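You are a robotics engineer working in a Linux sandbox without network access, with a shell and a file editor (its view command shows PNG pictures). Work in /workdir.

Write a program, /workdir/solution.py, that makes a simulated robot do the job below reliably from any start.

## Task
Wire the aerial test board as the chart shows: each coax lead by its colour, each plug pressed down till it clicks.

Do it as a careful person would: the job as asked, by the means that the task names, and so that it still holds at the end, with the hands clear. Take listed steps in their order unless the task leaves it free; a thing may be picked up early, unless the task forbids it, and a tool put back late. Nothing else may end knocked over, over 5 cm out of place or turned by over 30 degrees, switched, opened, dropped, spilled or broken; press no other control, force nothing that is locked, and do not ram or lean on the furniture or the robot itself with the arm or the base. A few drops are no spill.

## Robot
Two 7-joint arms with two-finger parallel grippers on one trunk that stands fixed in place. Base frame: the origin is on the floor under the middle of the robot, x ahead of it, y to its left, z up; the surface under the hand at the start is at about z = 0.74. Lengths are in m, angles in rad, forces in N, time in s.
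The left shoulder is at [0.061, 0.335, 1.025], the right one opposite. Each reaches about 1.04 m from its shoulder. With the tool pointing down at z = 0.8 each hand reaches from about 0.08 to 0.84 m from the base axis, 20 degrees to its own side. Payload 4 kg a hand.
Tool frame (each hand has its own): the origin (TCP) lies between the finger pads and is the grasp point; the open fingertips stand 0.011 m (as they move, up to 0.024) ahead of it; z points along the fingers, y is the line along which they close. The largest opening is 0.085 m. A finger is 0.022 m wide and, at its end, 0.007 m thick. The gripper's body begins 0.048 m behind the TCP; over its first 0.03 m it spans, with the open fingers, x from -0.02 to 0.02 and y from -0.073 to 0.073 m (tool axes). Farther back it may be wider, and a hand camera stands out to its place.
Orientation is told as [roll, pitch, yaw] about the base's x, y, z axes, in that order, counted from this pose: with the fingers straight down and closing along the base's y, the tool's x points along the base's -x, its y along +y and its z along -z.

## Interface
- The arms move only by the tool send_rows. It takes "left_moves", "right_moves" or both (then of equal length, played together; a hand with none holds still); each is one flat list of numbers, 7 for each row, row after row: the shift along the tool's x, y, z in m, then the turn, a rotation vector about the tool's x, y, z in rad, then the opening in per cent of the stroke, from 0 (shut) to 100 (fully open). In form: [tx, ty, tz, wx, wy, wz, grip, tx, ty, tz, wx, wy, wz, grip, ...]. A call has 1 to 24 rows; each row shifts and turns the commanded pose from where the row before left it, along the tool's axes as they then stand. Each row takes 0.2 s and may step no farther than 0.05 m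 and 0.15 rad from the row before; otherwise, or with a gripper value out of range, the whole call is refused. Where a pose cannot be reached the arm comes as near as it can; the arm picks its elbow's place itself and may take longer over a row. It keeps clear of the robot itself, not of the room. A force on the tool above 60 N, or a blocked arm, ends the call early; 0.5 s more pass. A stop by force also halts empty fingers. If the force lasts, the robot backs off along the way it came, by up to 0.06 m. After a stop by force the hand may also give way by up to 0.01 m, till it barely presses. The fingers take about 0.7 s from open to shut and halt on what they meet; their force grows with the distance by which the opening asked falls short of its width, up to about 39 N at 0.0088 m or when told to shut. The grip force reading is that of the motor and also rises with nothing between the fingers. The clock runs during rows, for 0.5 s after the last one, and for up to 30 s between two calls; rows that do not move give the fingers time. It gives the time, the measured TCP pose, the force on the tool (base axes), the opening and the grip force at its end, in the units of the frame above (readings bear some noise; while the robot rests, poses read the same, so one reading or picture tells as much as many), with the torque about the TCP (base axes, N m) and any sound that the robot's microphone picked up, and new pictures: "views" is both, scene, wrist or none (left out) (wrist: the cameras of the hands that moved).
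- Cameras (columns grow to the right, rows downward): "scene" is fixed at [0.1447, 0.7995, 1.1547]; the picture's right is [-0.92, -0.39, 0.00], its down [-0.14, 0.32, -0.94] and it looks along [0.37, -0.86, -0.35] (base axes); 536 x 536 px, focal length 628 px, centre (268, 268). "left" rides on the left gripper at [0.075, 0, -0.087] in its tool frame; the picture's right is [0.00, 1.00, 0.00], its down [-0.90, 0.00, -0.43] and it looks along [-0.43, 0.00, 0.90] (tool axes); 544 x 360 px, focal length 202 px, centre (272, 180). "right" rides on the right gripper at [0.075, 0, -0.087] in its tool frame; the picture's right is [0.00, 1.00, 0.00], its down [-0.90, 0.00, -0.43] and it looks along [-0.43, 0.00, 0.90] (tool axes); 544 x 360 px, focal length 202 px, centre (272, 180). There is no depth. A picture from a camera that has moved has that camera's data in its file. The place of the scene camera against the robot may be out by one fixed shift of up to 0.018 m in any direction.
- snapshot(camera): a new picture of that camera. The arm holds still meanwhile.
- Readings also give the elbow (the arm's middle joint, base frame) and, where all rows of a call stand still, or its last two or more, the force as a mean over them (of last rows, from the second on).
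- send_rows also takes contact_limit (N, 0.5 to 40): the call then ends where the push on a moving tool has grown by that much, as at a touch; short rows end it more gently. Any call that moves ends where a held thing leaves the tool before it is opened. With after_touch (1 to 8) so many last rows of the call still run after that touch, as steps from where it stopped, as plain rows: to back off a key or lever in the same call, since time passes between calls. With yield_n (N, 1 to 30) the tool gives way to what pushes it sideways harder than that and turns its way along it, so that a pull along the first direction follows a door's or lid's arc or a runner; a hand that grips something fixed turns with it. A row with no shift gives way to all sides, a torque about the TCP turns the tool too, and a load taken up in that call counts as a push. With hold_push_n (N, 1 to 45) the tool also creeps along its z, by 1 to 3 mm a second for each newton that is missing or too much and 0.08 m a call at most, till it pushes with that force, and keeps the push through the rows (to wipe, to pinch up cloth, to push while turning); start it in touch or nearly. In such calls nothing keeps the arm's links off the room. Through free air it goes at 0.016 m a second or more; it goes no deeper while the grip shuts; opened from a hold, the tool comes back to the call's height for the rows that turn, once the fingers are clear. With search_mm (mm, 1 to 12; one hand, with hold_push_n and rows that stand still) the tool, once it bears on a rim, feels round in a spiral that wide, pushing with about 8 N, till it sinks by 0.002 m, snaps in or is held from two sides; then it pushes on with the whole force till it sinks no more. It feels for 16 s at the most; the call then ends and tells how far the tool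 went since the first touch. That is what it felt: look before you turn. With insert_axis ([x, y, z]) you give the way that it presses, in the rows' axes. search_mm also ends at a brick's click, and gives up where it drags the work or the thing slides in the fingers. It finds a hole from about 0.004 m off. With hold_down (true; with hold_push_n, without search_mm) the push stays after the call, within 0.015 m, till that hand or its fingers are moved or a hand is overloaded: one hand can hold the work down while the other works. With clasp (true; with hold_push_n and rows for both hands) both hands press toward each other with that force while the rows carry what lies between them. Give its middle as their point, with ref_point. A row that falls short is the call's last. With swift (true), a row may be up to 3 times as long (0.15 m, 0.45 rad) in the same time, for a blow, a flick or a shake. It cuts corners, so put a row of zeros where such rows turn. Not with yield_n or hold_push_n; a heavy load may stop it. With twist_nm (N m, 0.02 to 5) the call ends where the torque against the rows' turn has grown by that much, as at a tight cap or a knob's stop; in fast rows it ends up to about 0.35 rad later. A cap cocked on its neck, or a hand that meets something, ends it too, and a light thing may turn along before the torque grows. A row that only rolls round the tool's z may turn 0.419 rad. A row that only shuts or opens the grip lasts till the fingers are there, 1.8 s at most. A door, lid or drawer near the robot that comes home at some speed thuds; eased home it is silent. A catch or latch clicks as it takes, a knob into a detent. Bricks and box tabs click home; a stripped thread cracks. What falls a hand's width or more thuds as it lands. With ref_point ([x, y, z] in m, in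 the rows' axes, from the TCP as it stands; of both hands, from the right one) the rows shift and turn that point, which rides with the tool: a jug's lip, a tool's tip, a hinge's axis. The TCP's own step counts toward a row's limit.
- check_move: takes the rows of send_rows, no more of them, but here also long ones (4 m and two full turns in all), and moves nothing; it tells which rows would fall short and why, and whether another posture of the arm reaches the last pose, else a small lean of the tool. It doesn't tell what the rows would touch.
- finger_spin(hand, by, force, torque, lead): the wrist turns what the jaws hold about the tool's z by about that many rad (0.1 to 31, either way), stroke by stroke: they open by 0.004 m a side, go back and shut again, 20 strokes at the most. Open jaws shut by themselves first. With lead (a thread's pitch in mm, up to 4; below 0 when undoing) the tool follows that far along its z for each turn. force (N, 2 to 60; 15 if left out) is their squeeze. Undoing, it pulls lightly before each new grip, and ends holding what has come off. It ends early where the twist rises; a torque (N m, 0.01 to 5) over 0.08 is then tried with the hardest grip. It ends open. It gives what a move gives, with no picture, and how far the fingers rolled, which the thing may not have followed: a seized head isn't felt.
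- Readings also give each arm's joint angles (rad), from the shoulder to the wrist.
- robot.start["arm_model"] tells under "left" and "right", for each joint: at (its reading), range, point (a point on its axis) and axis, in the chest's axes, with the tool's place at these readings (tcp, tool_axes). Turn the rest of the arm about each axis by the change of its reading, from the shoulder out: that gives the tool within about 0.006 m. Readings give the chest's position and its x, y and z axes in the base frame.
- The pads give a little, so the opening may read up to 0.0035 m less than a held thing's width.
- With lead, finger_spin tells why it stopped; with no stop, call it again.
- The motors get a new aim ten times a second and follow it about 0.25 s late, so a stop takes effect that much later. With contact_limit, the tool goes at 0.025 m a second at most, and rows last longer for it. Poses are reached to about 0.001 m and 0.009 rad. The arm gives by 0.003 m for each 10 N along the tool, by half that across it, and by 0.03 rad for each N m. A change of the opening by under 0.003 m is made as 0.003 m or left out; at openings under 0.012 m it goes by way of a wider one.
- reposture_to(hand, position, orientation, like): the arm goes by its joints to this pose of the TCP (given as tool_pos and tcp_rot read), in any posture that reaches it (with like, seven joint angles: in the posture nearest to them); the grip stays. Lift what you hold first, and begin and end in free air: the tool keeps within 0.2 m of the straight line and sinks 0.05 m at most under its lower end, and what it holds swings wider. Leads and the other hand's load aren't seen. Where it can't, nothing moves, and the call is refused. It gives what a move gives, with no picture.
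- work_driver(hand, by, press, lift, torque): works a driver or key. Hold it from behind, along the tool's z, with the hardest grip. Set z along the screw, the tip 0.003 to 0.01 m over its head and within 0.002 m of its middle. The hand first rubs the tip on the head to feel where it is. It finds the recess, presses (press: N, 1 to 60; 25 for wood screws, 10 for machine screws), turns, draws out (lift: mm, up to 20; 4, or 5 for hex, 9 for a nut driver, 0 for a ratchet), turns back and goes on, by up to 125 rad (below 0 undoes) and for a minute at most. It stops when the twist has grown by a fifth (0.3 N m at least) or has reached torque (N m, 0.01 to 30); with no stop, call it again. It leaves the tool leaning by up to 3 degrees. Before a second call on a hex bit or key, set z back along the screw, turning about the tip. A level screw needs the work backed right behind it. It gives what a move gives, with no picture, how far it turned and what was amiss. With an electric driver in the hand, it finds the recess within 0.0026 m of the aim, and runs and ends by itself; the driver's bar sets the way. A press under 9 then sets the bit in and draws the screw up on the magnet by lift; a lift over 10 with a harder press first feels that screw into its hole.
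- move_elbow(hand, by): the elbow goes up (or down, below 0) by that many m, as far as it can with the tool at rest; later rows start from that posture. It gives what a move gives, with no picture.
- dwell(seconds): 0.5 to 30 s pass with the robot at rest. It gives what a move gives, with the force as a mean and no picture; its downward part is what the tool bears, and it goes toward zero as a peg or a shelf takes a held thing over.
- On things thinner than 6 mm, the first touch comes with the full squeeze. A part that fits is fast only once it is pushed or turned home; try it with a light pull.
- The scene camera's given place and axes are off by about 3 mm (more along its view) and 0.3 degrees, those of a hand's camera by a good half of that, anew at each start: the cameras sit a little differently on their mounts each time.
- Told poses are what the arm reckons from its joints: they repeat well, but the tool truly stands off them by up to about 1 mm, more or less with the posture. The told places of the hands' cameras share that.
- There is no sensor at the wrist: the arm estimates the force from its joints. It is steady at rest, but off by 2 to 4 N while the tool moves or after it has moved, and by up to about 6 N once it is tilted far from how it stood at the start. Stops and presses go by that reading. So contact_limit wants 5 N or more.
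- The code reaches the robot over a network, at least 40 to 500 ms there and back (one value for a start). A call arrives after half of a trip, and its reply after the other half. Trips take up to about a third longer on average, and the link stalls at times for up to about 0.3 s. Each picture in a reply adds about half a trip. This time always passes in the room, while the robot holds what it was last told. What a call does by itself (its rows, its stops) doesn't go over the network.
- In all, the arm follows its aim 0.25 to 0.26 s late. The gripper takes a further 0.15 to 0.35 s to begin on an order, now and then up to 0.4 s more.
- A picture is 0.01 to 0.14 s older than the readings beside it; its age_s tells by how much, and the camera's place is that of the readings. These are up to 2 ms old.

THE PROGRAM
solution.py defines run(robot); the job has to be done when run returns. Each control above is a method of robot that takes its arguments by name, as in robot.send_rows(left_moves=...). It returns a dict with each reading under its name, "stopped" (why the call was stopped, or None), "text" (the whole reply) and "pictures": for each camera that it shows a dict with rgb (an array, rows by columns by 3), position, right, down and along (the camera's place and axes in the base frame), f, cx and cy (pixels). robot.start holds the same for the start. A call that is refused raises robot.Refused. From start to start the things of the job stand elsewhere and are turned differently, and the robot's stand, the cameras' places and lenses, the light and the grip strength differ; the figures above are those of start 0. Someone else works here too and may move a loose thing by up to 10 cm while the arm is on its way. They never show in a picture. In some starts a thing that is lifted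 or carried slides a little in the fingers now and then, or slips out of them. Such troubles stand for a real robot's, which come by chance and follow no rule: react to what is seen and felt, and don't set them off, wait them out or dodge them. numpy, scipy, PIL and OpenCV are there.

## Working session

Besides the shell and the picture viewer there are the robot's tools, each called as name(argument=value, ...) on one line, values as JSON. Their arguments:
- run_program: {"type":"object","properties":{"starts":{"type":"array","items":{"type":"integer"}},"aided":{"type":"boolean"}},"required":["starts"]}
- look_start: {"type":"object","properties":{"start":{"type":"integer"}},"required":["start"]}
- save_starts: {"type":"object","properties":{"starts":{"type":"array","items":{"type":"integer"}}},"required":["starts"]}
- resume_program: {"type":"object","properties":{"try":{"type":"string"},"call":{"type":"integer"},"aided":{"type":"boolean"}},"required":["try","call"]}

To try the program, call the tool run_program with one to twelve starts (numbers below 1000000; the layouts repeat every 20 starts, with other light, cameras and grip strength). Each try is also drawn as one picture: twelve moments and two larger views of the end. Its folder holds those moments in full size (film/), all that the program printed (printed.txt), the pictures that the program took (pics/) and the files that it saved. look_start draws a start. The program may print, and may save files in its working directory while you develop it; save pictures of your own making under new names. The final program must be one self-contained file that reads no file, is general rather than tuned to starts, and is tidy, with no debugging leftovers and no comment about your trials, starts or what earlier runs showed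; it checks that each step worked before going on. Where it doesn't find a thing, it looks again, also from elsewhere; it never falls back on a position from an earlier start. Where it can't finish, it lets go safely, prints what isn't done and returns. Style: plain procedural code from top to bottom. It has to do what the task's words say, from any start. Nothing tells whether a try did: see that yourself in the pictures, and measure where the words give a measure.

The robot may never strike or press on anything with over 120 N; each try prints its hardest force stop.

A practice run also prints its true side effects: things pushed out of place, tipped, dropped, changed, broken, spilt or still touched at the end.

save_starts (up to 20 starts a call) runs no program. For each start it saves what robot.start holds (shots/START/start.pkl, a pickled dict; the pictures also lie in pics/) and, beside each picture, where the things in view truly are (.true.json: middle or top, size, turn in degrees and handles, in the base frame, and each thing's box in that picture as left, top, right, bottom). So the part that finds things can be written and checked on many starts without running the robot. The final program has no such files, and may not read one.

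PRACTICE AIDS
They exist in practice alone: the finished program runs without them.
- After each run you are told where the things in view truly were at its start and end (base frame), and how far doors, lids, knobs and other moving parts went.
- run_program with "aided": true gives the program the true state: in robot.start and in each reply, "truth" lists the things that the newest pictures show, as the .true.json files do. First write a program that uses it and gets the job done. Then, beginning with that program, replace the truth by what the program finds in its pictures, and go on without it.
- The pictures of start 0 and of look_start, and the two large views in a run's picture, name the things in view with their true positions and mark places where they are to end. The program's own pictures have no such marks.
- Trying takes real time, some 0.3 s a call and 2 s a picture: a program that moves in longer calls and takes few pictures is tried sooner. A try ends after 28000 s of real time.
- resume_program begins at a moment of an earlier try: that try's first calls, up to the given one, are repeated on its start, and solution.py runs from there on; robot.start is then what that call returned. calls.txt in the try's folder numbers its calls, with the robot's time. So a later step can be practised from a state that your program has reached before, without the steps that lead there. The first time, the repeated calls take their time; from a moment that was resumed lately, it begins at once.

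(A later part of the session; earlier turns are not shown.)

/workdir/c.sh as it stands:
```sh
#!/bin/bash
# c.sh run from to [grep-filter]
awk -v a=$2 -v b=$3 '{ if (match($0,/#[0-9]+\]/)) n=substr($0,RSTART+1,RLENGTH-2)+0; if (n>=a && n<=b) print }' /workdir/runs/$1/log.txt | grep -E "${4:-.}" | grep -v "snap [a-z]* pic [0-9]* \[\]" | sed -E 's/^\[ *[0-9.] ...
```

run_program(starts=[300,301,302,303,304,305,306,307,308,309,310,311], aided=true)

```text
start 300: the program ran to its end; ended at 1877 s after 1001 calls; force stops 0; side effects: none; picture: runs/057_start300/film.png
truly, at the start (base frame, m): yellow coax lead middle [0.466, 0.192, 0.743]; yellow coax plug middle [0.365, 0.203, 0.747], turned -84.0 degrees; yellow coax plug middle [0.369, 0.16, 0.747], turned -84.0 degrees; green coax lead middle [0.573, 0.23, 0.743]; green coax plug middle [0.477, 0.194, 0.747], turned -57.0 degrees; green coax plug middle [0.502, 0.158, 0.747], turned -57.0 degrees; red coax lead middle [0.609, 0.338, 0.743]; red coax plug middle [0.527, 0.399, 0.747], turned -114.0 degrees; red coax plug middle [0.509, 0.359, 0.747], turned -114.0 degrees; blue coax lead middle [0.526, -0.473, 0.743]; blue coax plug middle [0.427, -0.446, 0.747], turned -93.0 degrees; blue coax plug middle [0.425, -0.49, 0.747], turned -93.0 degrees; purple coax lead middle [0.454, -0.271, 0.75]; purple coax plug middle [0.354, -0.245, 0.747], turned -65.0 degrees; purple coax plug middle [0.372, -0.285, 0.747], turned -65.0 degrees; wiring chart middle [0.78, -0.071, 0.873], turned -91.0 degrees
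truly, at the end (base frame, m): yellow coax lead middle [0.542, -0.027, 0.876]; yellow coax plug middle [0.47, -0.04, 0.79], turned -117.0 degrees; yellow coax plug middle [0.6, 0.045, 0.812], turned -55.0 degrees; green coax lead middle [0.486, -0.012, 0.871]; green coax plug middle [0.47, -0.086, 0.79], turned -114.0 degrees; green coax plug middle [0.471, 0.064, 0.799], turned -75.0 degrees; red coax lead middle [0.497, -0.063, 0.868]; red coax plug middle [0.47, -0.143, 0.794], turned -133.0 degrees; red coax plug middle [0.47, 0.018, 0.798], turned -74.0 degrees; blue coax lead middle [0.434, -0.271, 0.831]; blue coax plug middle [0.47, -0.188, 0.794], turned 142.0 degrees; blue coax plug middle [0.4, -0.338, 0.748], turned 10.0 degrees; purple coax lead middle [0.521, -0.178, 0.77]; purple coax plug middle [0.539, -0.256, 0.76], turned 143.0 degrees; purple coax plug middle [0.511, -0.259, 0.762], turned 128.0 degrees; wiring chart middle [0.78, -0.071, 0.873], turned -91.0 degrees
purple lead: the plug did not go into its socket
purple lead: the plug was not gripped cleanly
blue lead: the plug did not go into its socket
blue lead: the plug no longer lies where it was seen
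blue lead: the plug was not gripped cleanly
red lead: the left arm was stopped: stopped (left hand): the held thing left the tool; the commanded pose is now the measured one
purple lead: something was in the fingers' way
purple lead: something was in the fingers' way
purple lead: it was not found
purple lead: something was in the fingers' way
purple lead: something was in the fingers' way
purple lead: it was not found
purple lead: something was in the fingers' way

start 301: the program ran to its end; ended at 730 s after 379 calls; force stops 0; side effects: none; picture: runs/057_start301/film.png
truly, at the start (base frame, m): yellow coax lead middle [0.454, 0.315, 0.743]; yellow coax plug middle [0.354, 0.335, 0.747], turned -89.0 degrees; yellow coax plug middle [0.355, 0.291, 0.747], turned -89.0 degrees; green coax lead middle [0.516, 0.19, 0.743]; green coax plug middle [0.44, 0.253, 0.747], turned -124.0 degrees; green coax plug middle [0.415, 0.217, 0.747], turned -124.0 degrees; red coax lead middle [0.479, 0.444, 0.743]; red coax plug middle [0.377, 0.444, 0.747], turned -77.0 degrees; red coax plug middle [0.387, 0.401, 0.747], turned -77.0 degrees; blue coax lead middle [0.387, -0.272, 0.743]; blue coax plug middle [0.289, -0.243, 0.747], turned -95.0 degrees; blue coax plug middle [0.286, -0.286, 0.747], turned -95.0 degrees; purple coax lead middle [0.516, -0.265, 0.743]; purple coax plug middle [0.415, -0.28, 0.747], turned -68.0 degrees; purple coax plug middle [0.432, -0.32, 0.747], turned -70.0 degrees; wiring chart middle [0.736, -0.088, 0.873], turned -95.0 degrees
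truly, at the end (base frame, m): yellow coax lead middle [0.491, 0.024, 0.873]; yellow coax plug middle [0.421, 0.01, 0.79], turned -100.0 degrees; yellow coax plug middle [0.55, 0.095, 0.812], turned -74.0 degrees; green coax lead middle [0.432, 0.035, 0.872]; green coax plug middle [0.42, -0.036, 0.79], turned -92.0 degrees; green coax plug middle [0.42, 0.114, 0.799], turned -75.0 degrees; red coax lead middle [0.449, -0.014, 0.867]; red coax plug middle [0.42, -0.093, 0.794], turned -124.0 degrees; red coax plug middle [0.42, 0.068, 0.798], turned -74.0 degrees; blue coax lead middle [0.496, -0.112, 0.872]; blue coax plug middle [0.42, -0.139, 0.794], turned -136.0 degrees; blue coax plug middle [0.55, -0.043, 0.812], turned -132.0 degrees; purple coax lead middle [0.496, -0.16, 0.871]; purple coax plug middle [0.42, -0.185, 0.794], turned -135.0 degrees; purple coax plug middle [0.55, -0.093, 0.812], turned -126.0 degrees
done: all leads are wired as the chart shows, and every plug has clicked

start 302: the program ran to its end; ended at 745 s after 391 calls; force stops 0; side effects: none; picture: runs/057_start302/film.png
truly, at the start (base frame, m): yellow coax lead middle [0.408, 0.193, 0.743]; yellow coax plug middle [0.308, 0.212, 0.747], turned -88.0 degrees; yellow coax plug middle [0.309, 0.168, 0.747], turned -88.0 degrees; green coax lead middle [0.609, 0.228, 0.743]; green coax plug middle [0.523, 0.264, 0.747], turned -91.0 degrees; green coax plug middle [0.523, 0.22, 0.747], turned -91.0 degrees; red coax lead middle [0.453, 0.438, 0.743]; red coax plug middle [0.351, 0.444, 0.747], turned -80.0 degrees; red coax plug middle [0.359, 0.4, 0.747], turned -80.0 degrees; blue coax lead middle [0.511, -0.38, 0.743]; blue coax plug middle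 [0.409, -0.385, 0.747], turned -74.0 degrees; blue coax plug middle [0.421, -0.428, 0.747], turned -74.0 degrees; purple coax lead middle [0.445, -0.296, 0.743]; purple coax plug middle [0.355, -0.251, 0.747], turned -104.0 degrees; purple coax plug middle [0.344, -0.293, 0.747], turned -104.0 degrees
truly, at the end (base frame, m): yellow coax lead middle [0.491, 0.022, 0.874]; yellow coax plug middle [0.42, 0.01, 0.79], turned -97.0 degrees; yellow coax plug middle [0.55, 0.095, 0.812], turned -74.0 degrees; green coax lead middle [0.442, 0.034, 0.858]; green coax plug middle [0.42, -0.036, 0.79], turned -121.0 degrees; green coax plug middle [0.42, 0.114, 0.798], turned -74.0 degrees; red coax lead middle [0.448, -0.012, 0.868]; red coax plug middle [0.42, -0.093, 0.794], turned -132.0 degrees; red coax plug middle [0.42, 0.068, 0.798], turned -74.0 degrees; blue coax lead middle [0.487, -0.099, 0.882]; blue coax plug middle [0.42, -0.139, 0.794], turned -133.0 degrees; blue coax plug middle [0.55, -0.043, 0.812], turned -139.0 degrees; purple coax lead middle [0.475, -0.118, 0.873]; purple coax plug middle [0.42, -0.185, 0.794], turned -133.0 degrees; purple coax plug middle [0.55, -0.093, 0.812], turned 77.0 degrees
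done: all leads are wired as the chart shows, and every plug has clicked

start 303: the program ran to its end; ended at 733 s after 389 calls; force stops 0; side effects: none; picture: runs/057_start303/film.png
truly, at the start (base frame, m): yellow coax lead middle [0.445, 0.36, 0.743]; yellow coax plug middle [0.343, 0.365, 0.747], turned -81.0 degrees; yellow coax plug middle [0.351, 0.322, 0.747], turned -81.0 degrees; green coax lead middle [0.539, 0.278, 0.743]; green coax plug middle [0.44, 0.256, 0.747], turned -65.0 degrees; green coax plug middle [0.459, 0.216, 0.747], turned -65.0 degrees; red coax lead middle [0.623, 0.415, 0.743]; red coax plug middle [0.525, 0.444, 0.747], turned -94.0 degrees; red coax plug middle [0.523, 0.4, 0.747], turned -94.0 degrees; blue coax lead middle [0.397, -0.303, 0.743]; blue coax plug middle [0.313, -0.241, 0.747], turned -106.0 degrees; blue coax plug middle [0.302, -0.283, 0.747], turned -106.0 degrees; purple coax lead middle [0.58, -0.328, 0.743]; purple coax plug middle [0.493, -0.274, 0.747], turned -109.0 degrees; purple coax plug middle [0.479, -0.316, 0.747], turned -109.0 degrees; wiring chart middle [0.784, 0.045, 0.873], turned -86.0 degrees
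truly, at the end (base frame, m): yellow coax lead middle [0.489, 0.024, 0.875]; yellow coax plug middle [0.42, 0.01, 0.79], turned -102.0 degrees; yellow coax plug middle [0.55, 0.095, 0.812], turned -62.0 degrees; green coax lead middle [0.435, 0.037, 0.871]; green coax plug middle [0.42, -0.036, 0.79], turned -128.0 degrees; green coax plug middle [0.42, 0.114, 0.798], turned -77.0 degrees; red coax lead middle [0.447, -0.013, 0.869]; red coax plug middle [0.42, -0.093, 0.794], turned -113.0 degrees; red coax plug middle [0.42, 0.068, 0.798], turned -76.0 degrees; blue coax lead middle [0.493, -0.105, 0.876]; blue coax plug middle [0.42, -0.139, 0.794], turned -136.0 degrees; blue coax plug middle [0.55, -0.043, 0.812], turned -164.0 degrees; purple coax lead middle [0.495, -0.159, 0.872]; purple coax plug middle [0.42, -0.185, 0.794], turned -135.0 degrees; purple coax plug middle [0.55, -0.093, 0.812], turned -114.0 degrees
done: all leads are wired as the chart shows, and every plug has clicked

start 304: the program ran to its end; ended at 721 s after 402 calls; force stops 0; side effects: none; picture: runs/057_start304/film.png
truly, at the start (base frame, m): yellow coax lead middle [0.531, 0.175, 0.743]; yellow coax plug middle [0.443, 0.226, 0.747], turned -108.0 degrees; yellow coax plug middle [0.43, 0.184, 0.747], turned -108.0 degrees; green coax lead middle [0.385, 0.144, 0.743]; green coax plug middle [0.282, 0.131, 0.747], turned -62.0 degrees; green coax plug middle [0.302, 0.092, 0.747], turned -62.0 degrees; red coax lead middle [0.353, 0.308, 0.743]; red coax plug middle [0.251, 0.317, 0.747], turned -82.0 degrees; red coax plug middle [0.257, 0.273, 0.747], turned -82.0 degrees; blue coax lead middle [0.545, -0.466, 0.745]; blue coax plug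 middle [0.451, -0.495, 0.747], turned -61.0 degrees; blue coax plug middle [0.458, -0.52, 0.747], turned -68.0 degrees; purple coax lead middle [0.545, -0.405, 0.745]; purple coax plug middle [0.445, -0.371, 0.747], turned -99.0 degrees; purple coax plug middle [0.448, -0.413, 0.747], turned -101.0 degrees; wiring chart middle [0.748, -0.142, 0.873], turned -96.0 degrees
truly, at the end (base frame, m): yellow coax lead middle [0.445, -0.078, 0.88]; yellow coax plug middle [0.5, -0.005, 0.812], turned 137.0 degrees; yellow coax plug middle [0.37, -0.09, 0.79], turned -93.0 degrees; green coax lead middle [0.389, -0.061, 0.866]; green coax plug middle [0.369, -0.136, 0.79], turned -120.0 degrees; green coax plug middle [0.37, 0.014, 0.798], turned -92.0 degrees; red coax lead middle [0.388, -0.112, 0.869]; red coax plug middle [0.37, -0.193, 0.794], turned -119.0 degrees; red coax plug middle [0.37, -0.032, 0.798], turned -71.0 degrees; blue coax lead middle [0.442, -0.215, 0.878]; blue coax plug middle [0.37, -0.239, 0.794], turned -149.0 degrees; blue coax plug middle [0.5, -0.143, 0.812], turned -126.0 degrees; purple coax lead middle [0.439, -0.247, 0.874]; purple coax plug middle [0.37, -0.285, 0.794], turned -169.0 degrees; purple coax plug middle [0.5, -0.193, 0.812], turned -122.0 degrees
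blue lead: something was in the fingers' way
done: all leads are wired as the chart shows, and every plug has clicked

start 305: the program ran to its end; ended at 750 s after 385 calls; force stops 0; side effects: none; picture: runs/057_start305/film.png
truly, at the start (base frame, m): yellow coax lead middle [0.45, 0.307, 0.743]; yellow coax plug middle [0.35, 0.324, 0.747], turned -87.0 degrees; yellow coax plug middle [0.352, 0.28, 0.747], turned -87.0 degrees; green coax lead middle [0.435, 0.225, 0.743]; green coax plug middle [0.335, 0.235, 0.747], turned -87.0 degrees; green coax plug middle [0.337, 0.191, 0.747], turned -87.0 degrees; red coax lead middle [0.487, 0.403, 0.743]; red coax plug middle [0.386, 0.419, 0.747], turned -86.0 degrees; red coax plug middle [0.389, 0.375, 0.747], turned -86.0 degrees; blue coax lead middle [0.457, -0.303, 0.743]; blue coax plug middle [0.356, -0.287, 0.747], turned -60.0 degrees; blue coax plug middle [0.377, -0.325, 0.747], turned -60.0 degrees; purple coax lead middle [0.6, -0.241, 0.743]; purple coax plug middle [0.498, -0.241, 0.747], turned -77.0 degrees; purple coax plug middle [0.508, -0.284, 0.747], turned -77.0 degrees; wiring chart middle [0.803, -0.07, 0.873], turned -90.0 degrees
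truly, at the end (base frame, m): yellow coax lead middle [0.539, 0.075, 0.875]; yellow coax plug middle [0.47, 0.06, 0.79], turned -99.0 degrees; yellow coax plug middle [0.6, 0.145, 0.812], turned -64.0 degrees; green coax lead middle [0.485, 0.088, 0.871]; green coax plug middle [0.47, 0.014, 0.79], turned -113.0 degrees; green coax plug middle [0.47, 0.164, 0.798], turned -79.0 degrees; red coax lead middle [0.498, 0.037, 0.869]; red coax plug middle [0.47, -0.043, 0.794], turned -99.0 degrees; red coax plug middle [0.47, 0.118, 0.798], turned -73.0 degrees; blue coax lead middle [0.536, -0.043, 0.881]; blue coax plug middle [0.47, -0.089, 0.794], turned -111.0 degrees; blue coax plug middle [0.6, 0.007, 0.812], turned 168.0 degrees; purple coax lead middle [0.528, -0.067, 0.879]; purple coax plug middle [0.47, -0.135, 0.794], turned -121.0 degrees; purple coax plug middle [0.6, -0.043, 0.812], turned 42.0 degrees
done: all leads are wired as the chart shows, and every plug has clicked

start 306: the program ran to its end; ended at 1185 s after 570 calls; force stops 0; side effects: none; picture: runs/057_start306/film.png
truly, at the start (base frame, m): yellow coax lead middle [0.352, 0.382, 0.75]; yellow coax plug middle [0.263, 0.35, 0.747], turned -70.0 degrees; yellow coax plug middle [0.278, 0.309, 0.747], turned -70.0 degrees; green coax lead middle [0.446, 0.291, 0.743]; green coax plug middle [0.373, 0.357, 0.747], turned -127.0 degrees; green coax plug middle [0.346, 0.322, 0.747], turned -127.0 degrees; red coax lead middle [0.361, 0.401, 0.743]; red coax plug middle [0.268, 0.444, 0.747], turned -102.0 degrees; red coax plug middle [0.259, 0.401, 0.747], turned -102.0 degrees; blue coax lead middle [0.482, -0.318, 0.743]; blue coax plug middle [0.386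, -0.29, 0.747], turned -93.0 degrees; blue coax plug middle [0.38, -0.332, 0.747], turned -94.0 degrees; purple coax lead middle [0.568, -0.228, 0.743]; purple coax plug middle [0.475, -0.184, 0.747], turned -104.0 degrees; purple coax plug middle [0.467, -0.225, 0.747], turned -104.0 degrees; wiring chart middle [0.685, 0.182, 0.873], turned -82.0 degrees
truly, at the end (base frame, m): yellow coax lead middle [0.434, 0.129, 0.878]; yellow coax plug middle [0.37, 0.11, 0.79], turned -31.0 degrees; yellow coax plug middle [0.5, 0.195, 0.812], turned -60.0 degrees; green coax lead middle [0.391, 0.127, 0.871]; green coax plug middle [0.37, 0.214, 0.798], turned 136.0 degrees; green coax plug middle [0.37, 0.064, 0.79], turned -58.0 degrees; red coax lead middle [0.395, 0.089, 0.869]; red coax plug middle [0.37, 0.008, 0.794], turned -147.0 degrees; red coax plug middle [0.37, 0.168, 0.798], turned -66.0 degrees; blue coax lead middle [0.444, -0.009, 0.874]; blue coax plug middle [0.37, -0.039, 0.794], turned -133.0 degrees; blue coax plug middle [0.5, 0.058, 0.812], turned -118.0 degrees; purple coax lead middle [0.46, -0.025, 0.846]; purple coax plug middle [0.37, -0.085, 0.794], turned -158.0 degrees; purple coax plug middle [0.5, 0.007, 0.812], turned -64.0 degrees
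done: all leads are wired as the chart shows, and every plug has clicked

start 307: the program ran to its end; ended at 800 s after 401 calls; force stops 0; side effects: none; picture: runs/057_start307/film.png
truly, at the start (base frame, m): yellow coax lead middle [0.706, 0.278, 0.743]; yellow coax plug middle [0.61, 0.313, 0.747], turned -98.0 degrees; yellow coax plug middle [0.604, 0.27, 0.747], turned -98.0 degrees; green coax lead middle [0.557, 0.182, 0.743]; green coax plug middle [0.479, 0.236, 0.747], turned -125.0 degrees; green coax plug middle [0.453, 0.2, 0.747], turned -125.0 degrees; red coax lead middle [0.508, 0.446, 0.743]; red coax plug middle [0.413, 0.407, 0.747], turned -55.0 degrees; red coax plug middle [0.438, 0.371, 0.747], turned -55.0 degrees; blue coax lead middle [0.623, -0.371, 0.743]; blue coax plug middle [0.524, -0.347, 0.747], turned -91.0 degrees; blue coax plug middle [0.523, -0.391, 0.747], turned -91.0 degrees; purple coax lead middle [0.568, -0.317, 0.745]; purple coax plug middle [0.489, -0.264, 0.747], turned -123.0 degrees; purple coax plug middle [0.465, -0.3, 0.747], turned -123.0 degrees; wiring chart middle [0.857, -0.101, 0.873], turned -95.0 degrees
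truly, at the end (base frame, m): yellow coax lead middle [0.598, 0.029, 0.863]; yellow coax plug middle [0.52, 0.009, 0.79], turned -127.0 degrees; yellow coax plug middle [0.65, 0.095, 0.812], turned 145.0 degrees; green coax lead middle [0.526, 0.034, 0.873]; green coax plug middle [0.52, -0.036, 0.79], turned -73.0 degrees; green coax plug middle [0.521, 0.114, 0.798], turned -77.0 degrees; red coax lead middle [0.541, -0.012, 0.867]; red coax plug middle [0.521, -0.093, 0.794], turned -133.0 degrees; red coax plug middle [0.52, 0.068, 0.798], turned -76.0 degrees; blue coax lead middle [0.6, -0.118, 0.861]; blue coax plug middle [0.52, -0.139, 0.794], turned -119.0 degrees; blue coax plug middle [0.65, -0.043, 0.812], turned -117.0 degrees; purple coax lead middle [0.599, -0.162, 0.867]; purple coax plug middle [0.52, -0.185, 0.794], turned -133.0 degrees; purple coax plug middle [0.65, -0.093, 0.812], turned -118.0 degrees
done: all leads are wired as the chart shows, and every plug has clicked

start 308: the program ran to its end; ended at 813 s after 403 calls; force stops 0; side effects: none; picture: runs/057_start308/film.png
truly, at the start (base frame, m): yellow coax lead middle [0.467, 0.393, 0.743]; yellow coax plug middle [0.365, 0.386, 0.747], turned -74.0 degrees; yellow coax plug middle [0.378, 0.344, 0.747], turned -74.0 degrees; green coax lead middle [0.348, 0.232, 0.743]; green coax plug middle [0.246, 0.237, 0.747], turned -80.0 degrees; green coax plug middle [0.253, 0.194, 0.747], turned -80.0 degrees; red coax lead middle [0.518, 0.466, 0.743]; red coax plug middle [0.422, 0.503, 0.747], turned -98.0 degrees; red coax plug middle [0.416, 0.459, 0.747], turned -98.0 degrees; blue coax lead middle [0.351, -0.277, 0.743]; blue coax plug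 middle [0.254, -0.247, 0.747], turned -95.0 degrees; blue coax plug middle [0.25, -0.291, 0.747], turned -95.0 degrees; purple coax lead middle [0.444, -0.289, 0.744]; purple coax plug middle [0.355, -0.241, 0.747], turned -103.0 degrees; purple coax plug middle [0.342, -0.285, 0.748], turned -106.0 degrees; wiring chart middle [0.743, 0.142, 0.873], turned -92.0 degrees
truly, at the end (base frame, m): yellow coax lead middle [0.441, 0.074, 0.877]; yellow coax plug middle [0.37, 0.06, 0.79], turned -89.0 degrees; yellow coax plug middle [0.5, 0.145, 0.812], turned -63.0 degrees; green coax lead middle [0.381, 0.08, 0.883]; green coax plug middle [0.37, 0.164, 0.798], turned 137.0 degrees; green coax plug middle [0.37, 0.014, 0.79], turned -51.0 degrees; red coax lead middle [0.397, 0.038, 0.869]; red coax plug middle [0.37, -0.043, 0.794], turned -137.0 degrees; red coax plug middle [0.37, 0.118, 0.798], turned -61.0 degrees; blue coax lead middle [0.442, -0.057, 0.879]; blue coax plug middle [0.37, -0.089, 0.794], turned -129.0 degrees; blue coax plug middle [0.5, 0.007, 0.812], turned -136.0 degrees; purple coax lead middle [0.419, -0.059, 0.866]; purple coax plug middle [0.371, -0.135, 0.794], turned -128.0 degrees; purple coax plug middle [0.5, -0.042, 0.812], turned 71.0 degrees
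done: all leads are wired as the chart shows, and every plug has clicked

start 309: the program ran to its end; ended at 852 s after 410 calls; force stops 0; side effects: none; picture: runs/057_start309/film.png
truly, at the start (base frame, m): yellow coax lead middle [0.34, 0.295, 0.745]; yellow coax plug middle [0.262, 0.359, 0.747], turned -118.0 degrees; yellow coax plug middle [0.245, 0.327, 0.747], turned -119.0 degrees; green coax lead middle [0.364, 0.239, 0.745]; green coax plug middle [0.269, 0.209, 0.747], turned -61.0 degrees; green coax plug middle [0.28, 0.183, 0.747], turned -66.0 degrees; red coax lead middle [0.413, 0.412, 0.743]; red coax plug middle [0.317, 0.447, 0.747], turned -97.0 degrees; red coax plug middle [0.311, 0.403, 0.747], turned -97.0 degrees; blue coax lead middle [0.336, -0.441, 0.743]; blue coax plug middle [0.266, -0.367, 0.747], turned -124.0 degrees; blue coax plug middle [0.241, -0.404, 0.747], turned -124.0 degrees; purple coax lead middle [0.474, -0.302, 0.743]; purple coax plug middle [0.376, -0.276, 0.747], turned -92.0 degrees; purple coax plug middle [0.374, -0.32, 0.747], turned -92.0 degrees; wiring chart middle [0.748, -0.083, 0.873], turned -83.0 degrees
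truly, at the end (base frame, m): yellow coax lead middle [0.441, 0.024, 0.875]; yellow coax plug middle [0.37, 0.01, 0.79], turned -89.0 degrees; yellow coax plug middle [0.5, 0.095, 0.812], turned -71.0 degrees; green coax lead middle [0.388, 0.037, 0.87]; green coax plug middle [0.369, -0.036, 0.79], turned -121.0 degrees; green coax plug middle [0.371, 0.114, 0.799], turned -81.0 degrees; red coax lead middle [0.397, -0.012, 0.868]; red coax plug middle [0.369, -0.093, 0.794], turned -131.0 degrees; red coax plug middle [0.37, 0.068, 0.798], turned -74.0 degrees; blue coax lead middle [0.443, -0.109, 0.879]; blue coax plug middle [0.37, -0.139, 0.794], turned -127.0 degrees; blue coax plug middle [0.501, -0.043, 0.812], turned -133.0 degrees; purple coax lead middle [0.42, -0.11, 0.869]; purple coax plug middle [0.37, -0.185, 0.794], turned -91.0 degrees; purple coax plug middle [0.5, -0.093, 0.812], turned 84.0 degrees
done: all leads are wired as the chart shows, and every plug has clicked

start 310: the program ran to its end; ended at 920 s after 378 calls; force stops 0; side effects: none; picture: runs/057_start310/film.png
truly, at the start (base frame, m): yellow coax lead middle [0.434, 0.159, 0.743]; yellow coax plug middle [0.345, 0.16, 0.747], turned -98.0 degrees; yellow coax plug middle [0.34, 0.116, 0.747], turned -98.0 degrees; green coax lead middle [0.606, 0.139, 0.743]; green coax plug middle [0.521, 0.193, 0.747], turned -112.0 degrees; green coax plug middle [0.505, 0.152, 0.747], turned -112.0 degrees; red coax lead middle [0.44, 0.286, 0.743]; red coax plug middle [0.34, 0.268, 0.747], turned -67.0 degrees; red coax plug middle [0.357, 0.227, 0.747], turned -67.0 degrees; blue coax lead middle [0.665, -0.432, 0.743]; blue coax plug middle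 [0.563, -0.436, 0.747], turned -76.0 degrees; blue coax plug middle [0.574, -0.478, 0.747], turned -76.0 degrees; purple coax lead middle [0.459, -0.346, 0.743]; purple coax plug middle [0.371, -0.295, 0.747], turned -108.0 degrees; purple coax plug middle [0.357, -0.337, 0.747], turned -108.0 degrees; wiring chart middle [0.792, 0.004, 0.873], turned -90.0 degrees
truly, at the end (base frame, m): yellow coax lead middle [0.53, -0.018, 0.88]; yellow coax plug middle [0.47, -0.04, 0.79], turned -40.0 degrees; yellow coax plug middle [0.6, 0.045, 0.812], turned -65.0 degrees; green coax lead middle [0.481, -0.013, 0.873]; green coax plug middle [0.471, -0.086, 0.79], turned -97.0 degrees; green coax plug middle [0.469, 0.064, 0.798], turned -74.0 degrees; red coax lead middle [0.49, -0.06, 0.871]; red coax plug middle [0.47, -0.143, 0.794], turned -132.0 degrees; red coax plug middle [0.47, 0.018, 0.798], turned -62.0 degrees; blue coax lead middle [0.543, -0.158, 0.879]; blue coax plug middle [0.47, -0.189, 0.794], turned -136.0 degrees; blue coax plug middle [0.6, -0.093, 0.812], turned -143.0 degrees; purple coax lead middle [0.52, -0.16, 0.868]; purple coax plug middle [0.47, -0.235, 0.794], turned -131.0 degrees; purple coax plug middle [0.6, -0.142, 0.812], turned 57.0 degrees
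done: all leads are wired as the chart shows, and every plug has clicked

start 311: the program ran to its end; ended at 778 s after 386 calls; force stops 0; side effects: none; picture: runs/057_start311/film.png
truly, at the start (base frame, m): yellow coax lead middle [0.414, 0.275, 0.749]; yellow coax plug middle [0.323, 0.317, 0.747], turned -102.0 degrees; yellow coax plug middle [0.313, 0.274, 0.747], turned -102.0 degrees; green coax lead middle [0.558, 0.351, 0.743]; green coax plug middle [0.456, 0.353, 0.747], turned -79.0 degrees; green coax plug middle [0.465, 0.31, 0.747], turned -79.0 degrees; red coax lead middle [0.459, 0.419, 0.743]; red coax plug middle [0.357, 0.426, 0.747], turned -81.0 degrees; red coax plug middle [0.364, 0.382, 0.747], turned -81.0 degrees; blue coax lead middle [0.419, -0.232, 0.744]; blue coax plug middle [0.327, -0.21, 0.747], turned -90.0 degrees; blue coax plug middle [0.327, -0.254, 0.747], turned -90.0 degrees; purple coax lead middle [0.586, -0.252, 0.743]; purple coax plug middle [0.507, -0.188, 0.747], turned -117.0 degrees; purple coax plug middle [0.488, -0.227, 0.747], turned -117.0 degrees; wiring chart middle [0.757, 0.171, 0.873], turned -85.0 degrees
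truly, at the end (base frame, m): yellow coax lead middle [0.467, 0.116, 0.826]; yellow coax plug middle [0.419, 0.11, 0.79], turned -86.0 degrees; yellow coax plug middle [0.549, 0.194, 0.813], turned -59.0 degrees; green coax lead middle [0.433, 0.127, 0.818]; green coax plug middle [0.421, 0.064, 0.79], turned -110.0 degrees; green coax plug middle [0.42, 0.214, 0.798], turned -163.0 degrees; red coax lead middle [0.419, 0.078, 0.82]; red coax plug middle [0.42, 0.007, 0.794], turned -129.0 degrees; red coax plug middle [0.42, 0.166, 0.799], turned -61.0 degrees; blue coax lead middle [0.503, 0.011, 0.878]; blue coax plug middle [0.42, -0.039, 0.794], turned -119.0 degrees; blue coax plug middle [0.55, 0.058, 0.812], turned 86.0 degrees; purple coax lead middle [0.482, -0.03, 0.889]; purple coax plug middle [0.42, -0.085, 0.794], turned -133.0 degrees; purple coax plug middle [0.55, 0.007, 0.812], turned 63.0 degrees
done: all leads are wired as the chart shows, and every plug has clicked
```

```bash
cd /workdir; python pp.py 057_start300 | cut -c1-190; python pp.py -b 057_start304 057_start306 057_start307 057_start311 | cut -c1-190
```

```text
## 057_start300
#22 pur R splOUT2 c3.6 38/25>-45 land-102 nat-33 OK-1
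#54 pur [r0.20 b-8 t-15 d12] R metB c2.9 45/63>-60- s-4.5 F s-4.5 F s-4.0 F !plug did not go into its socket
#129 pur R metB c9.1 38/91>105+ !plug was not gripped cleanly
#151 pur AGAIN L None c4.2 38/-30>-0 pop#166
#180 pur NONE L None c3.8 38/52>-0
#206 pur NONE L None c3.6 8/61>0
#231 pur NONE L None c13.0 20/175>0
#263 pur NONE L None c5.7 8/-76>0
#291 pur R splOUT2 c16.1 31/52>-45 land-114 nat-21 R OK27
#345 blu R splOUT1 c4.1 38/-3>-45 land-108 nat-27 OK-1
#379 blu [r0.16 b+5 t-42 d16] R metA c11.7 45/30>-60- F s-6.0 F s-10.5 !plug did not go into its socket
#450 blu NONE AGAIN L None c4.3 45/-30>-0 pop#466
#481 blu L splOUT1 c27.5 45/119>225 land126 nat+9 F OK-2
#517 blu [r0.11 b+48 t+8 d32] L metA c7.5 45/-44>-60- !plug no longer lies where it was
#538 blu L metA c12.4 38/-19>-30- !plug was not gripped cleanly
#561 blu AGAIN R splOUT1 c13.8 45/90>-75 land-72 nat+42 pop#578 pop#580 OK-0 CHECKED 1 {}
#610 blu [r0.12 b+20 t+23 d14] NONE AGAIN L None c5.4 45/0>0 pop#625
#639 blu L splOUT1 c15.7 45/-38>-60 land-108 nat-42 OK-2
#674 yel L srcOUT c2.2 45/4>30 land102 nat+18 OK0
#706 yel [r0.14 b-12 t+47 d16] L earIN c7.1 38/-31>15+ OK-1
#740 red L ampOUT c5.7 31/-23>15 land84 nat+21 left the tool#758 !left arm was stopped: stopped (l
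#762 red [r0.38 b-2 t+70 d-0] L ampOUT c5.8 38/-32>15 land84 nat+21 OK-1
#794 red [r0.17 b-9 t+31 d23] L splIN c11.8 38/-65>-15+ OK-1
#829 gre L ampIN c3.6 31/50>15 land84 nat+21 F OK-0
#864 gre [r0.13 b-23 t+41 d27] L earOUT c8.5 38/-55>-0+ OK-1
#902 pur REF NONE R None c2.4 8/54>0 ROOM !something was in the fingers' wa
#928 pur NONE R None c2.4 8/54>-0 ROOM !something was in the fingers' wa
#944 pur !it was not found
#948 pur NONE R None c3.9 8/54>-0 ROOM !something was in the fingers' wa
#964 pur NONE R None c3.7 8/54>-0 ROOM !something was in the fingers' wa
#980 pur !it was not found
#984 pur NONE R None c4.9 8/54>-0 ROOM !something was in the fingers' wa
## 057_start304
#90 blu R splOUT1 c9.4 38/69>-60 land-108 nat-42 ROOM !something was in the fingers' wa
#365 gre [r0.13 b-12 t+49 d16] L earOUT c3.4 38/-59>0+ OK-1 !done: all leads are wired as the
## 057_start306
#55 pur [r0.10 b+18 t-54 d58] L metB c8.5 31/30>60+ OK-1 pop#90 thud#92 CHECKED 1 {}
#105 pur - - - - AGAIN R None c3.7 45/0>0 pop#139
#187 pur [r0.06 b-4 t+137 d-0] NONE AGAIN R splOUT2 c5.8 38/-60>-30 land-72 nat-33 pop#202 OK-0
#526 gre [r0.11 b+42 t-27 d18] R earOUT c3.0 45/-81>0+ OK-2 !done: all leads are wired as the
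## 057_start307
#157 yel NONE L None c1.2 8/-7>-0
#362 gre [r0.14 b-3 t+36 d28] L earOUT c3.6 38/-60>0+ F OK-4 !done: all leads are wired as the
## 057_start311
#337 gre [r0.09 b-10 t+48 d11] L earOUT c22.1 31/-90>-345- R OK27 !done: all leads are wired as the
```

View /workdir/runs/057_start300/film.png

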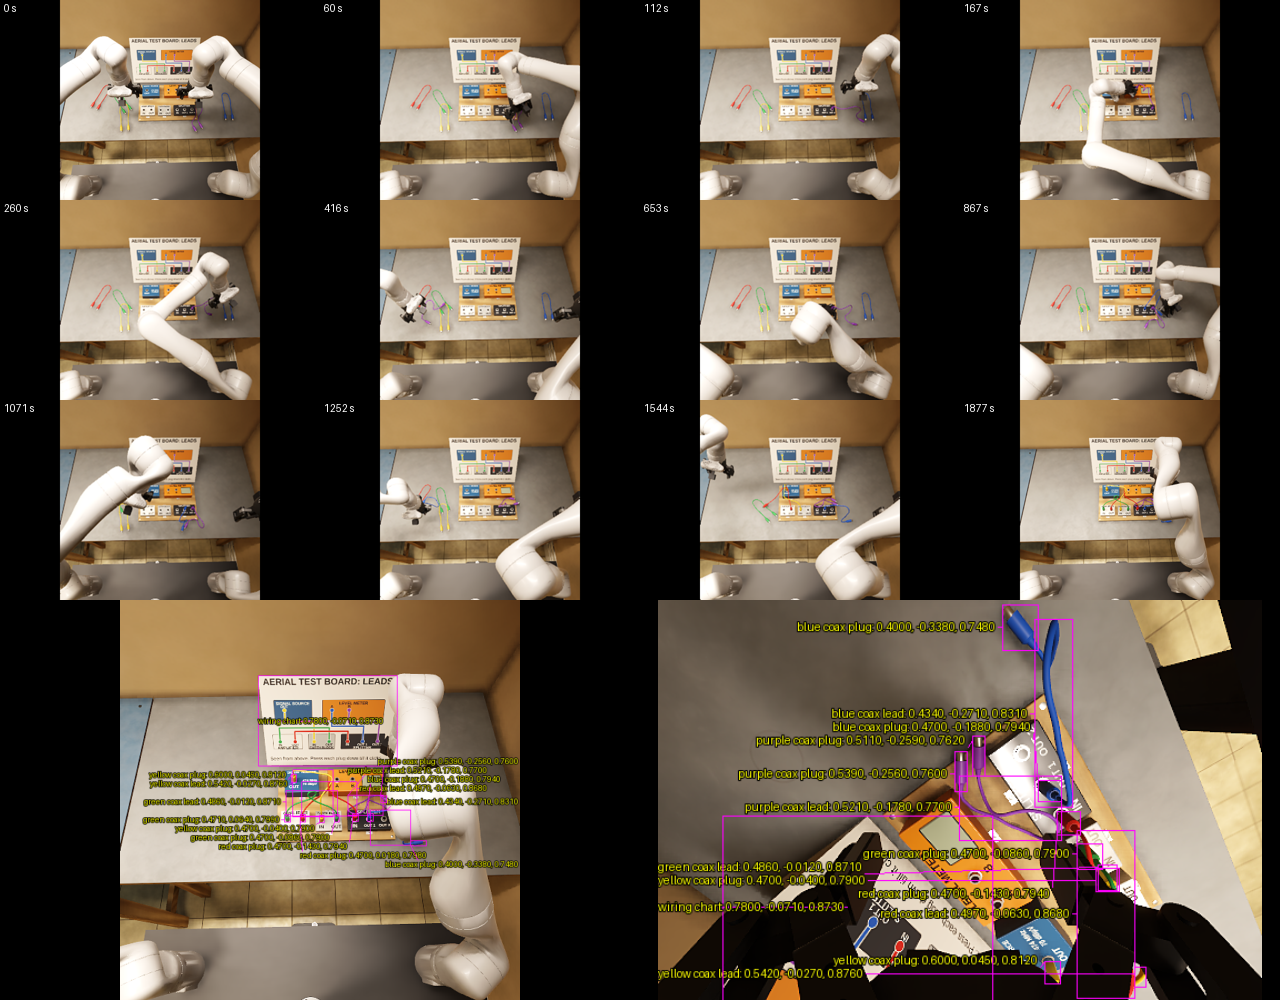

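```bash
cd /workdir && W=190 ./c.sh 057_start300 58 100
```

```text
#59 repo r [0.5227, -0.3531, 1.0181] [-2. -5. -1.] F [-1.1, 1.1, -0.3] gap 0.0853 
#60 repo r [0.4739, -0.4435, 0.9132] [ 0. 0 0.] F [-0.7, -0.9, 0.6] gap 0.0853 
#61 FOUND purple [ 0.4016 -0.4184 0.7502] yaw -117 dip 12 score 0.89 ERR [-0.4 -0.4 0.2] dyaw 73 truedip 12
#61 PLAN right meter B tilt 0 cost 2.9 lean 45 gyaw 63 yaw -60 gap 0.032 land None plug [ 0.4016 -0.4184 0.7502] sense -1 bend -90 top [ 0.5999 -0.1424]
#62 repo r [0.7476, -0.3913, 1.2927] [-72. -32. 74.] F [-1.4, -1.6, 1.3] gap 0.0853 
#63 repo r [0.6163, -0.0568, 1.4739] [-86. 35. 126.] F [-0.8, -1.8, 1.9] gap 0.0853 
#64 repo r [0.6687, -0.3035, 1.3155] [-47. 35. 101.] F [-1.7, -1.3, 0.4] gap 0.0853 
#65 repo r [0.4024, -0.4173, 0.9306] [ 0. 33. 63.] F [-0.9, -1.1, -0.1] gap 0.0853 
#66 r [0.3669, -0.3986, 0.8504] [ 0. 33. 63.] F [-1.2, -0.9, -0.6] gap 0.0853 
#68 r [0.4379, -0.4357, 0.8507] [ 0. 33. 63.] F [-0.9, 0.4, -0.4] gap 0.0853 
#69 SIGHT [ 0.4011 -0.4187 0.7501] yaw -117 dip 11 score 0.90 ERR [-0.9 -0.7 0.1] dyaw 74 truedip 12
#70 r [0.4027, -0.416, 0.8403] [ 0. 34. 63.] F [-1.0, -0.8, -0.5] gap 0.0317 
#71 r [0.4044, -0.4113, 0.7905] [ 0. 34. 63.] F [0.1, -0.9, 0.3] gap 0.0317 
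#72 r [0.4054, -0.4097, 0.7706] [ 0. 34. 63.] F [-1.5, -0.8, 0.0] gap 0.0317 
#73 r [0.4053, -0.4095, 0.771] [0 34. 63.] F [-1.9, -2.1, 0.2] gap 0.0151 
#74 r [0.4053, -0.4096, 0.8104] [0 34. 62.] F [-1.5, -0.8, -0.1] gap 0.0148 
#75 OTHER [ 0.47 -0.235 0.794] rel [ 0.1847 0.0236 -0.0164] yaw -223.0 dip 90
#75 INHAND off [-5.5 0.5 -2.8] dip -13 want 11
#76 repo r [0.4251, -0.3087, 0.8996] [0 0 56.] F [-1.1, -0.2, -0.3] gap 0.0148 
#77 repo r [0.3838, -0.2247, 0.8995] [ 0. 0 15.] F [0.1, -0.4, 1.1] gap 0.0148 
#78 repo r [0.4152, -0.1674, 0.9004] [ 0 0. -12.] F [-0.7, -0.9, -0.1] gap 0.0148 
#79 repo r [0.4265, -0.1559, 0.9004] [ 0 0. -19.] F [-1.4, -0.9, -1.0] gap 0.0148 
#80 repo r [0.4434, -0.1517, 0.8999] [ 0 0. -26.] F [-1.0, -0.6, 0.2] gap 0.0148 
#81 repo r [0.5409, -0.1125, 0.8974] [ 0. -30. -53.] F [-1.4, -1.2, -1.2] gap 0.0148 
#82 repo r [0.5818, -0.1114, 0.8809] [ 0 -45. -60.] F [-2.2, -0.8, -1.6] gap 0.0148 
#83 repo r [0.5909, -0.127, 0.866] [ 0 -45. -60.] F [-2.4, -1.8, -1.3] gap 0.0148 
#84 repo r [0.5906, -0.1269, 0.8546] [ 0 -45. -60.] F [-2.6, 0.0, 0.0] gap 0.0148 
#85 shift purple [ 0.5997 -0.1428 0.8405] [-0.0045 0.8507]
#85 SLIDE -4.5
#85 OTHER [ 0.47 -0.235 0.794] rel [ 0.0331 -0.1585 -0.0606] yaw -223.0 dip 90
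#85 INHAND off [-5.1 0.5 -2.7] dip 65 want 90
#86 r [0.5906, -0.1264, 0.836] [ 0 -45. -60.] F [-1.9, -1.8, -0.5] gap 0.0148 
#87 r [0.5906, -0.1262, 0.8297] [ 0 -45. -60.] F [-2.9, -2.2, -0.3] gap 0.0148 STOP
#87 FEEL_ {'hold_push_n': 9, 'search_mm': 3}
#88 r [0.5905, -0.1204, 0.8234] [ 0. -46. -60.] F [-1.9, -1.9, 1.2] gap 0.0148 the right tool went since the first touch: [0.0001, 0.006, -0.0063] | stopped in row 5 (right hand): it sank an
#89 repo r [0.5896, -0.1205, 0.824] [ 0. -45. -60.] F [-1.7, 1.6, 0.2] gap 0.0148 
#90 r [0.5905, -0.1211, 0.8228] [ 1. -45. -61.] F [-1.5, 0.4, 0.8] gap 0.0148 STOP
#91 repo r [0.5907, -0.1217, 0.8237] [ 0. -45. -60.] F [-2.5, 3.8, 1.6] gap 0.0148 
#92 r [0.5913, -0.1209, 0.8227] [ 1. -46. -61.] F [-4.2, -1.5, 2.3] gap 0.0148 STOP
#93 repo r [0.5879, -0.1191, 0.8231] [ 0. -45. -60.] F [-1.3, -1.7, 0.2] gap 0.0148 
#94 r [0.5881, -0.1186, 0.823] [ 1. -45. -61.] F [-2.8, -1.1, 0.7] gap 0.0148 STOP
#95 r [0.5879, -0.1192, 0.8425] [ -1. -45. -60.] F [-2.1, -1.6, -0.7] gap 0.0148 
#96 repo r [0.591, -0.1269, 0.8535] [ 0. -45. -60.] F [-2.3, -0.6, -0.8] gap 0.0148 
#97 shift purple [ 0.6001 -0.1428 0.8395] [-0.0045 0.8419]
#97 SLIDE -4.5
#97 OTHER [ 0.47 -0.235 0.794] rel [ 0.034 -0.1586 -0.0595] yaw -223.0 dip 89
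#97 INHAND off [-5.7 0.2 -3.6] dip 62 want 90
#98 r [0.5905, -0.1263, 0.8364] [ 0 -45. -60.] F [-1.4, -1.2, -0.5] gap 0.0148 
#99 r [0.5907, -0.1266, 0.829] [ 0. -45. -60.] F [-1.7, -0.9, 0.8] gap 0.0148 STOP
#99 FEEL_ {'hold_push_n': 9, 'search_mm': 5}
#100 r [0.5902, -0.1211, 0.8228] [ 0. -46. -60.] F [-1.3, -1.4, 1.1] gap 0.0148 the right tool went since the first touch: [-0.0005, 0.0056, -0.0061] | stopped in row 5 (right hand): it sank
```

```bash
cd /workdir && W=170 ./c.sh 057_start300 388 432 | grep -v repo
```

```text
#388 r [0.412, -0.3093, 0.8518] [0 30. 30.] F [-0.9, -0.1, 0.0] gap 0.0853 
#390 r [0.4523, -0.3789, 0.8522] [ 0. 30. 30.] F [0.1, -0.4, 0.6] gap 0.0853 
#391 SIGHT [ 0.4339 -0.3432 0.751 ] yaw -150 dip 16 score 0.74 ERR [-1.1 -0.2 0 ] dyaw -11 truedip 18
#392 r [0.4328, -0.3436, 0.8419] [0 30. 30.] F [-0.5, -1.2, 0.6] gap 0.0231 
#393 r [0.4396, -0.3402, 0.7921] [0 30. 30.] F [0.6, -0.1, 0.4] gap 0.0231 
#394 r [0.4414, -0.3383, 0.7729] [0 30. 30.] F [-0.9, -1.8, 2.2] gap 0.0231 
#395 r [0.4414, -0.3386, 0.7724] [ 0. 30. 30.] F [-0.7, -0.8, 0.8] gap 0.0148 
#396 r [0.4413, -0.3394, 0.8125] [ 0. 30. 30.] F [0.2, -1.3, -1.3] gap 0.0148 
#397 OTHER [ 0.47 -0.189 0.794] rel [ 0.1004 0.1156 -0.0185] yaw -224.0 dip 90
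#397 INHAND off [-6.4 0.3 1.1] dip 0 want 15
#405 shift blue [ 0.6 -0.092 0.8404] [-0.0025 0.8438]
#405 SLIDE -2.5
#405 OTHER [ 0.47 -0.189 0.794] rel [ 0.0373 -0.161 -0.0605] yaw -224.0 dip 90
#405 INHAND off [-6. 0.7 1. ] dip 72 want 90
#406 r [0.591, -0.0766, 0.8385] [ 0 -45. -60.] F [-1.7, -2.4, -0.4] gap 0.0148 
#407 r [0.5907, -0.0765, 0.8311] [ 0 -45. -60.] F [-2.3, -2.8, 0.4] gap 0.0148 STOP
#407 FEEL_ {'hold_push_n': 9, 'search_mm': 3}
#408 r [0.5926, -0.0797, 0.8268] [ 1. -46. -62.] F [-0.8, -1.7, 6.2] gap 0.0148 the right tool went since the first touch: [0.0021, -0.0031, -0.0045]
#410 r [0.5932, -0.0789, 0.8269] [ 1. -47. -61.] F [-3.9, -2.8, 2.3] gap 0.0148 STOP
#412 r [0.5941, -0.0811, 0.8261] [ 1. -46. -60.] F [-0.2, -3.2, 2.5] gap 0.0148 STOP
#414 r [0.5911, -0.0742, 0.8246] [ 1. -47. -61.] F [-6.6, -5.2, 26.0] gap 0.0148 
#415 r [0.5906, -0.0735, 0.8254] [ 0 -45. -60.] F [2.4, 0.0, -1.7] gap 0.0148 
#417 shift blue [ 0.5994 -0.0915 0.8404] [-0.006 0.8396]
#417 SLIDE -6.0
#417 OTHER [ 0.47 -0.189 0.794] rel [ 0.0373 -0.161 -0.0605] yaw -224.0 dip 90
#417 INHAND off [-9.3 0.3 -0.1] dip 83 want 90
#418 r [0.5907, -0.077, 0.8348] [ 0 -45. -60.] F [-1.9, -1.2, 0.0] gap 0.0148 
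#419 r [0.5906, -0.0766, 0.8295] [ 0 -45. -60.] F [-2.6, -2.1, 0.4] gap 0.0148 STOP
#419 FEEL_ {'hold_push_n': 9, 'search_mm': 5}
#420 r [0.5873, -0.0757, 0.8268] [ 0. -45. -59.] F [-1.8, -1.7, 6.7] gap 0.0148 the right tool went since the first touch: [-0.0035, 0.001, -0.0028]
#422 r [0.5868, -0.0677, 0.8229] [ 1. -46. -61.] F [-2.8, -1.6, -0.3] gap 0.0148 STOP
#424 r [0.5912, -0.0784, 0.8247] [ 0. -45. -61.] F [-2.3, -3.0, 0.4] gap 0.0148 STOP
#426 r [0.584, -0.0639, 0.8166] [ 1. -46. -61.] F [-12.0, 2.6, 23.0] gap 0.0148 
#427 r [0.5872, -0.0706, 0.8222] [ 0 -45. -60.] F [-1.3, -0.4, 1.0] gap 0.0148 
#429 shift blue [ 0.5995 -0.092 0.8406] [-0.0105 0.5997]
#429 SLIDE -10.5
#429 OTHER [ 0.47 -0.189 0.794] rel [ 0.0371 -0.1608 -0.0607] yaw -224.0 dip 89
#429 INHAND off [-10.5 0.3 -7.1] dip 61 want 90
#430 r [0.5906, -0.0769, 0.8305] [ 0 -45. -60.] F [-2.0, -2.3, 0.0] gap 0.0148 
#431 r [0.5914, -0.0779, 0.8184] [ 0 -45. -60.] F [-2.5, -4.2, 0.7] gap 0.0148 STOP
```

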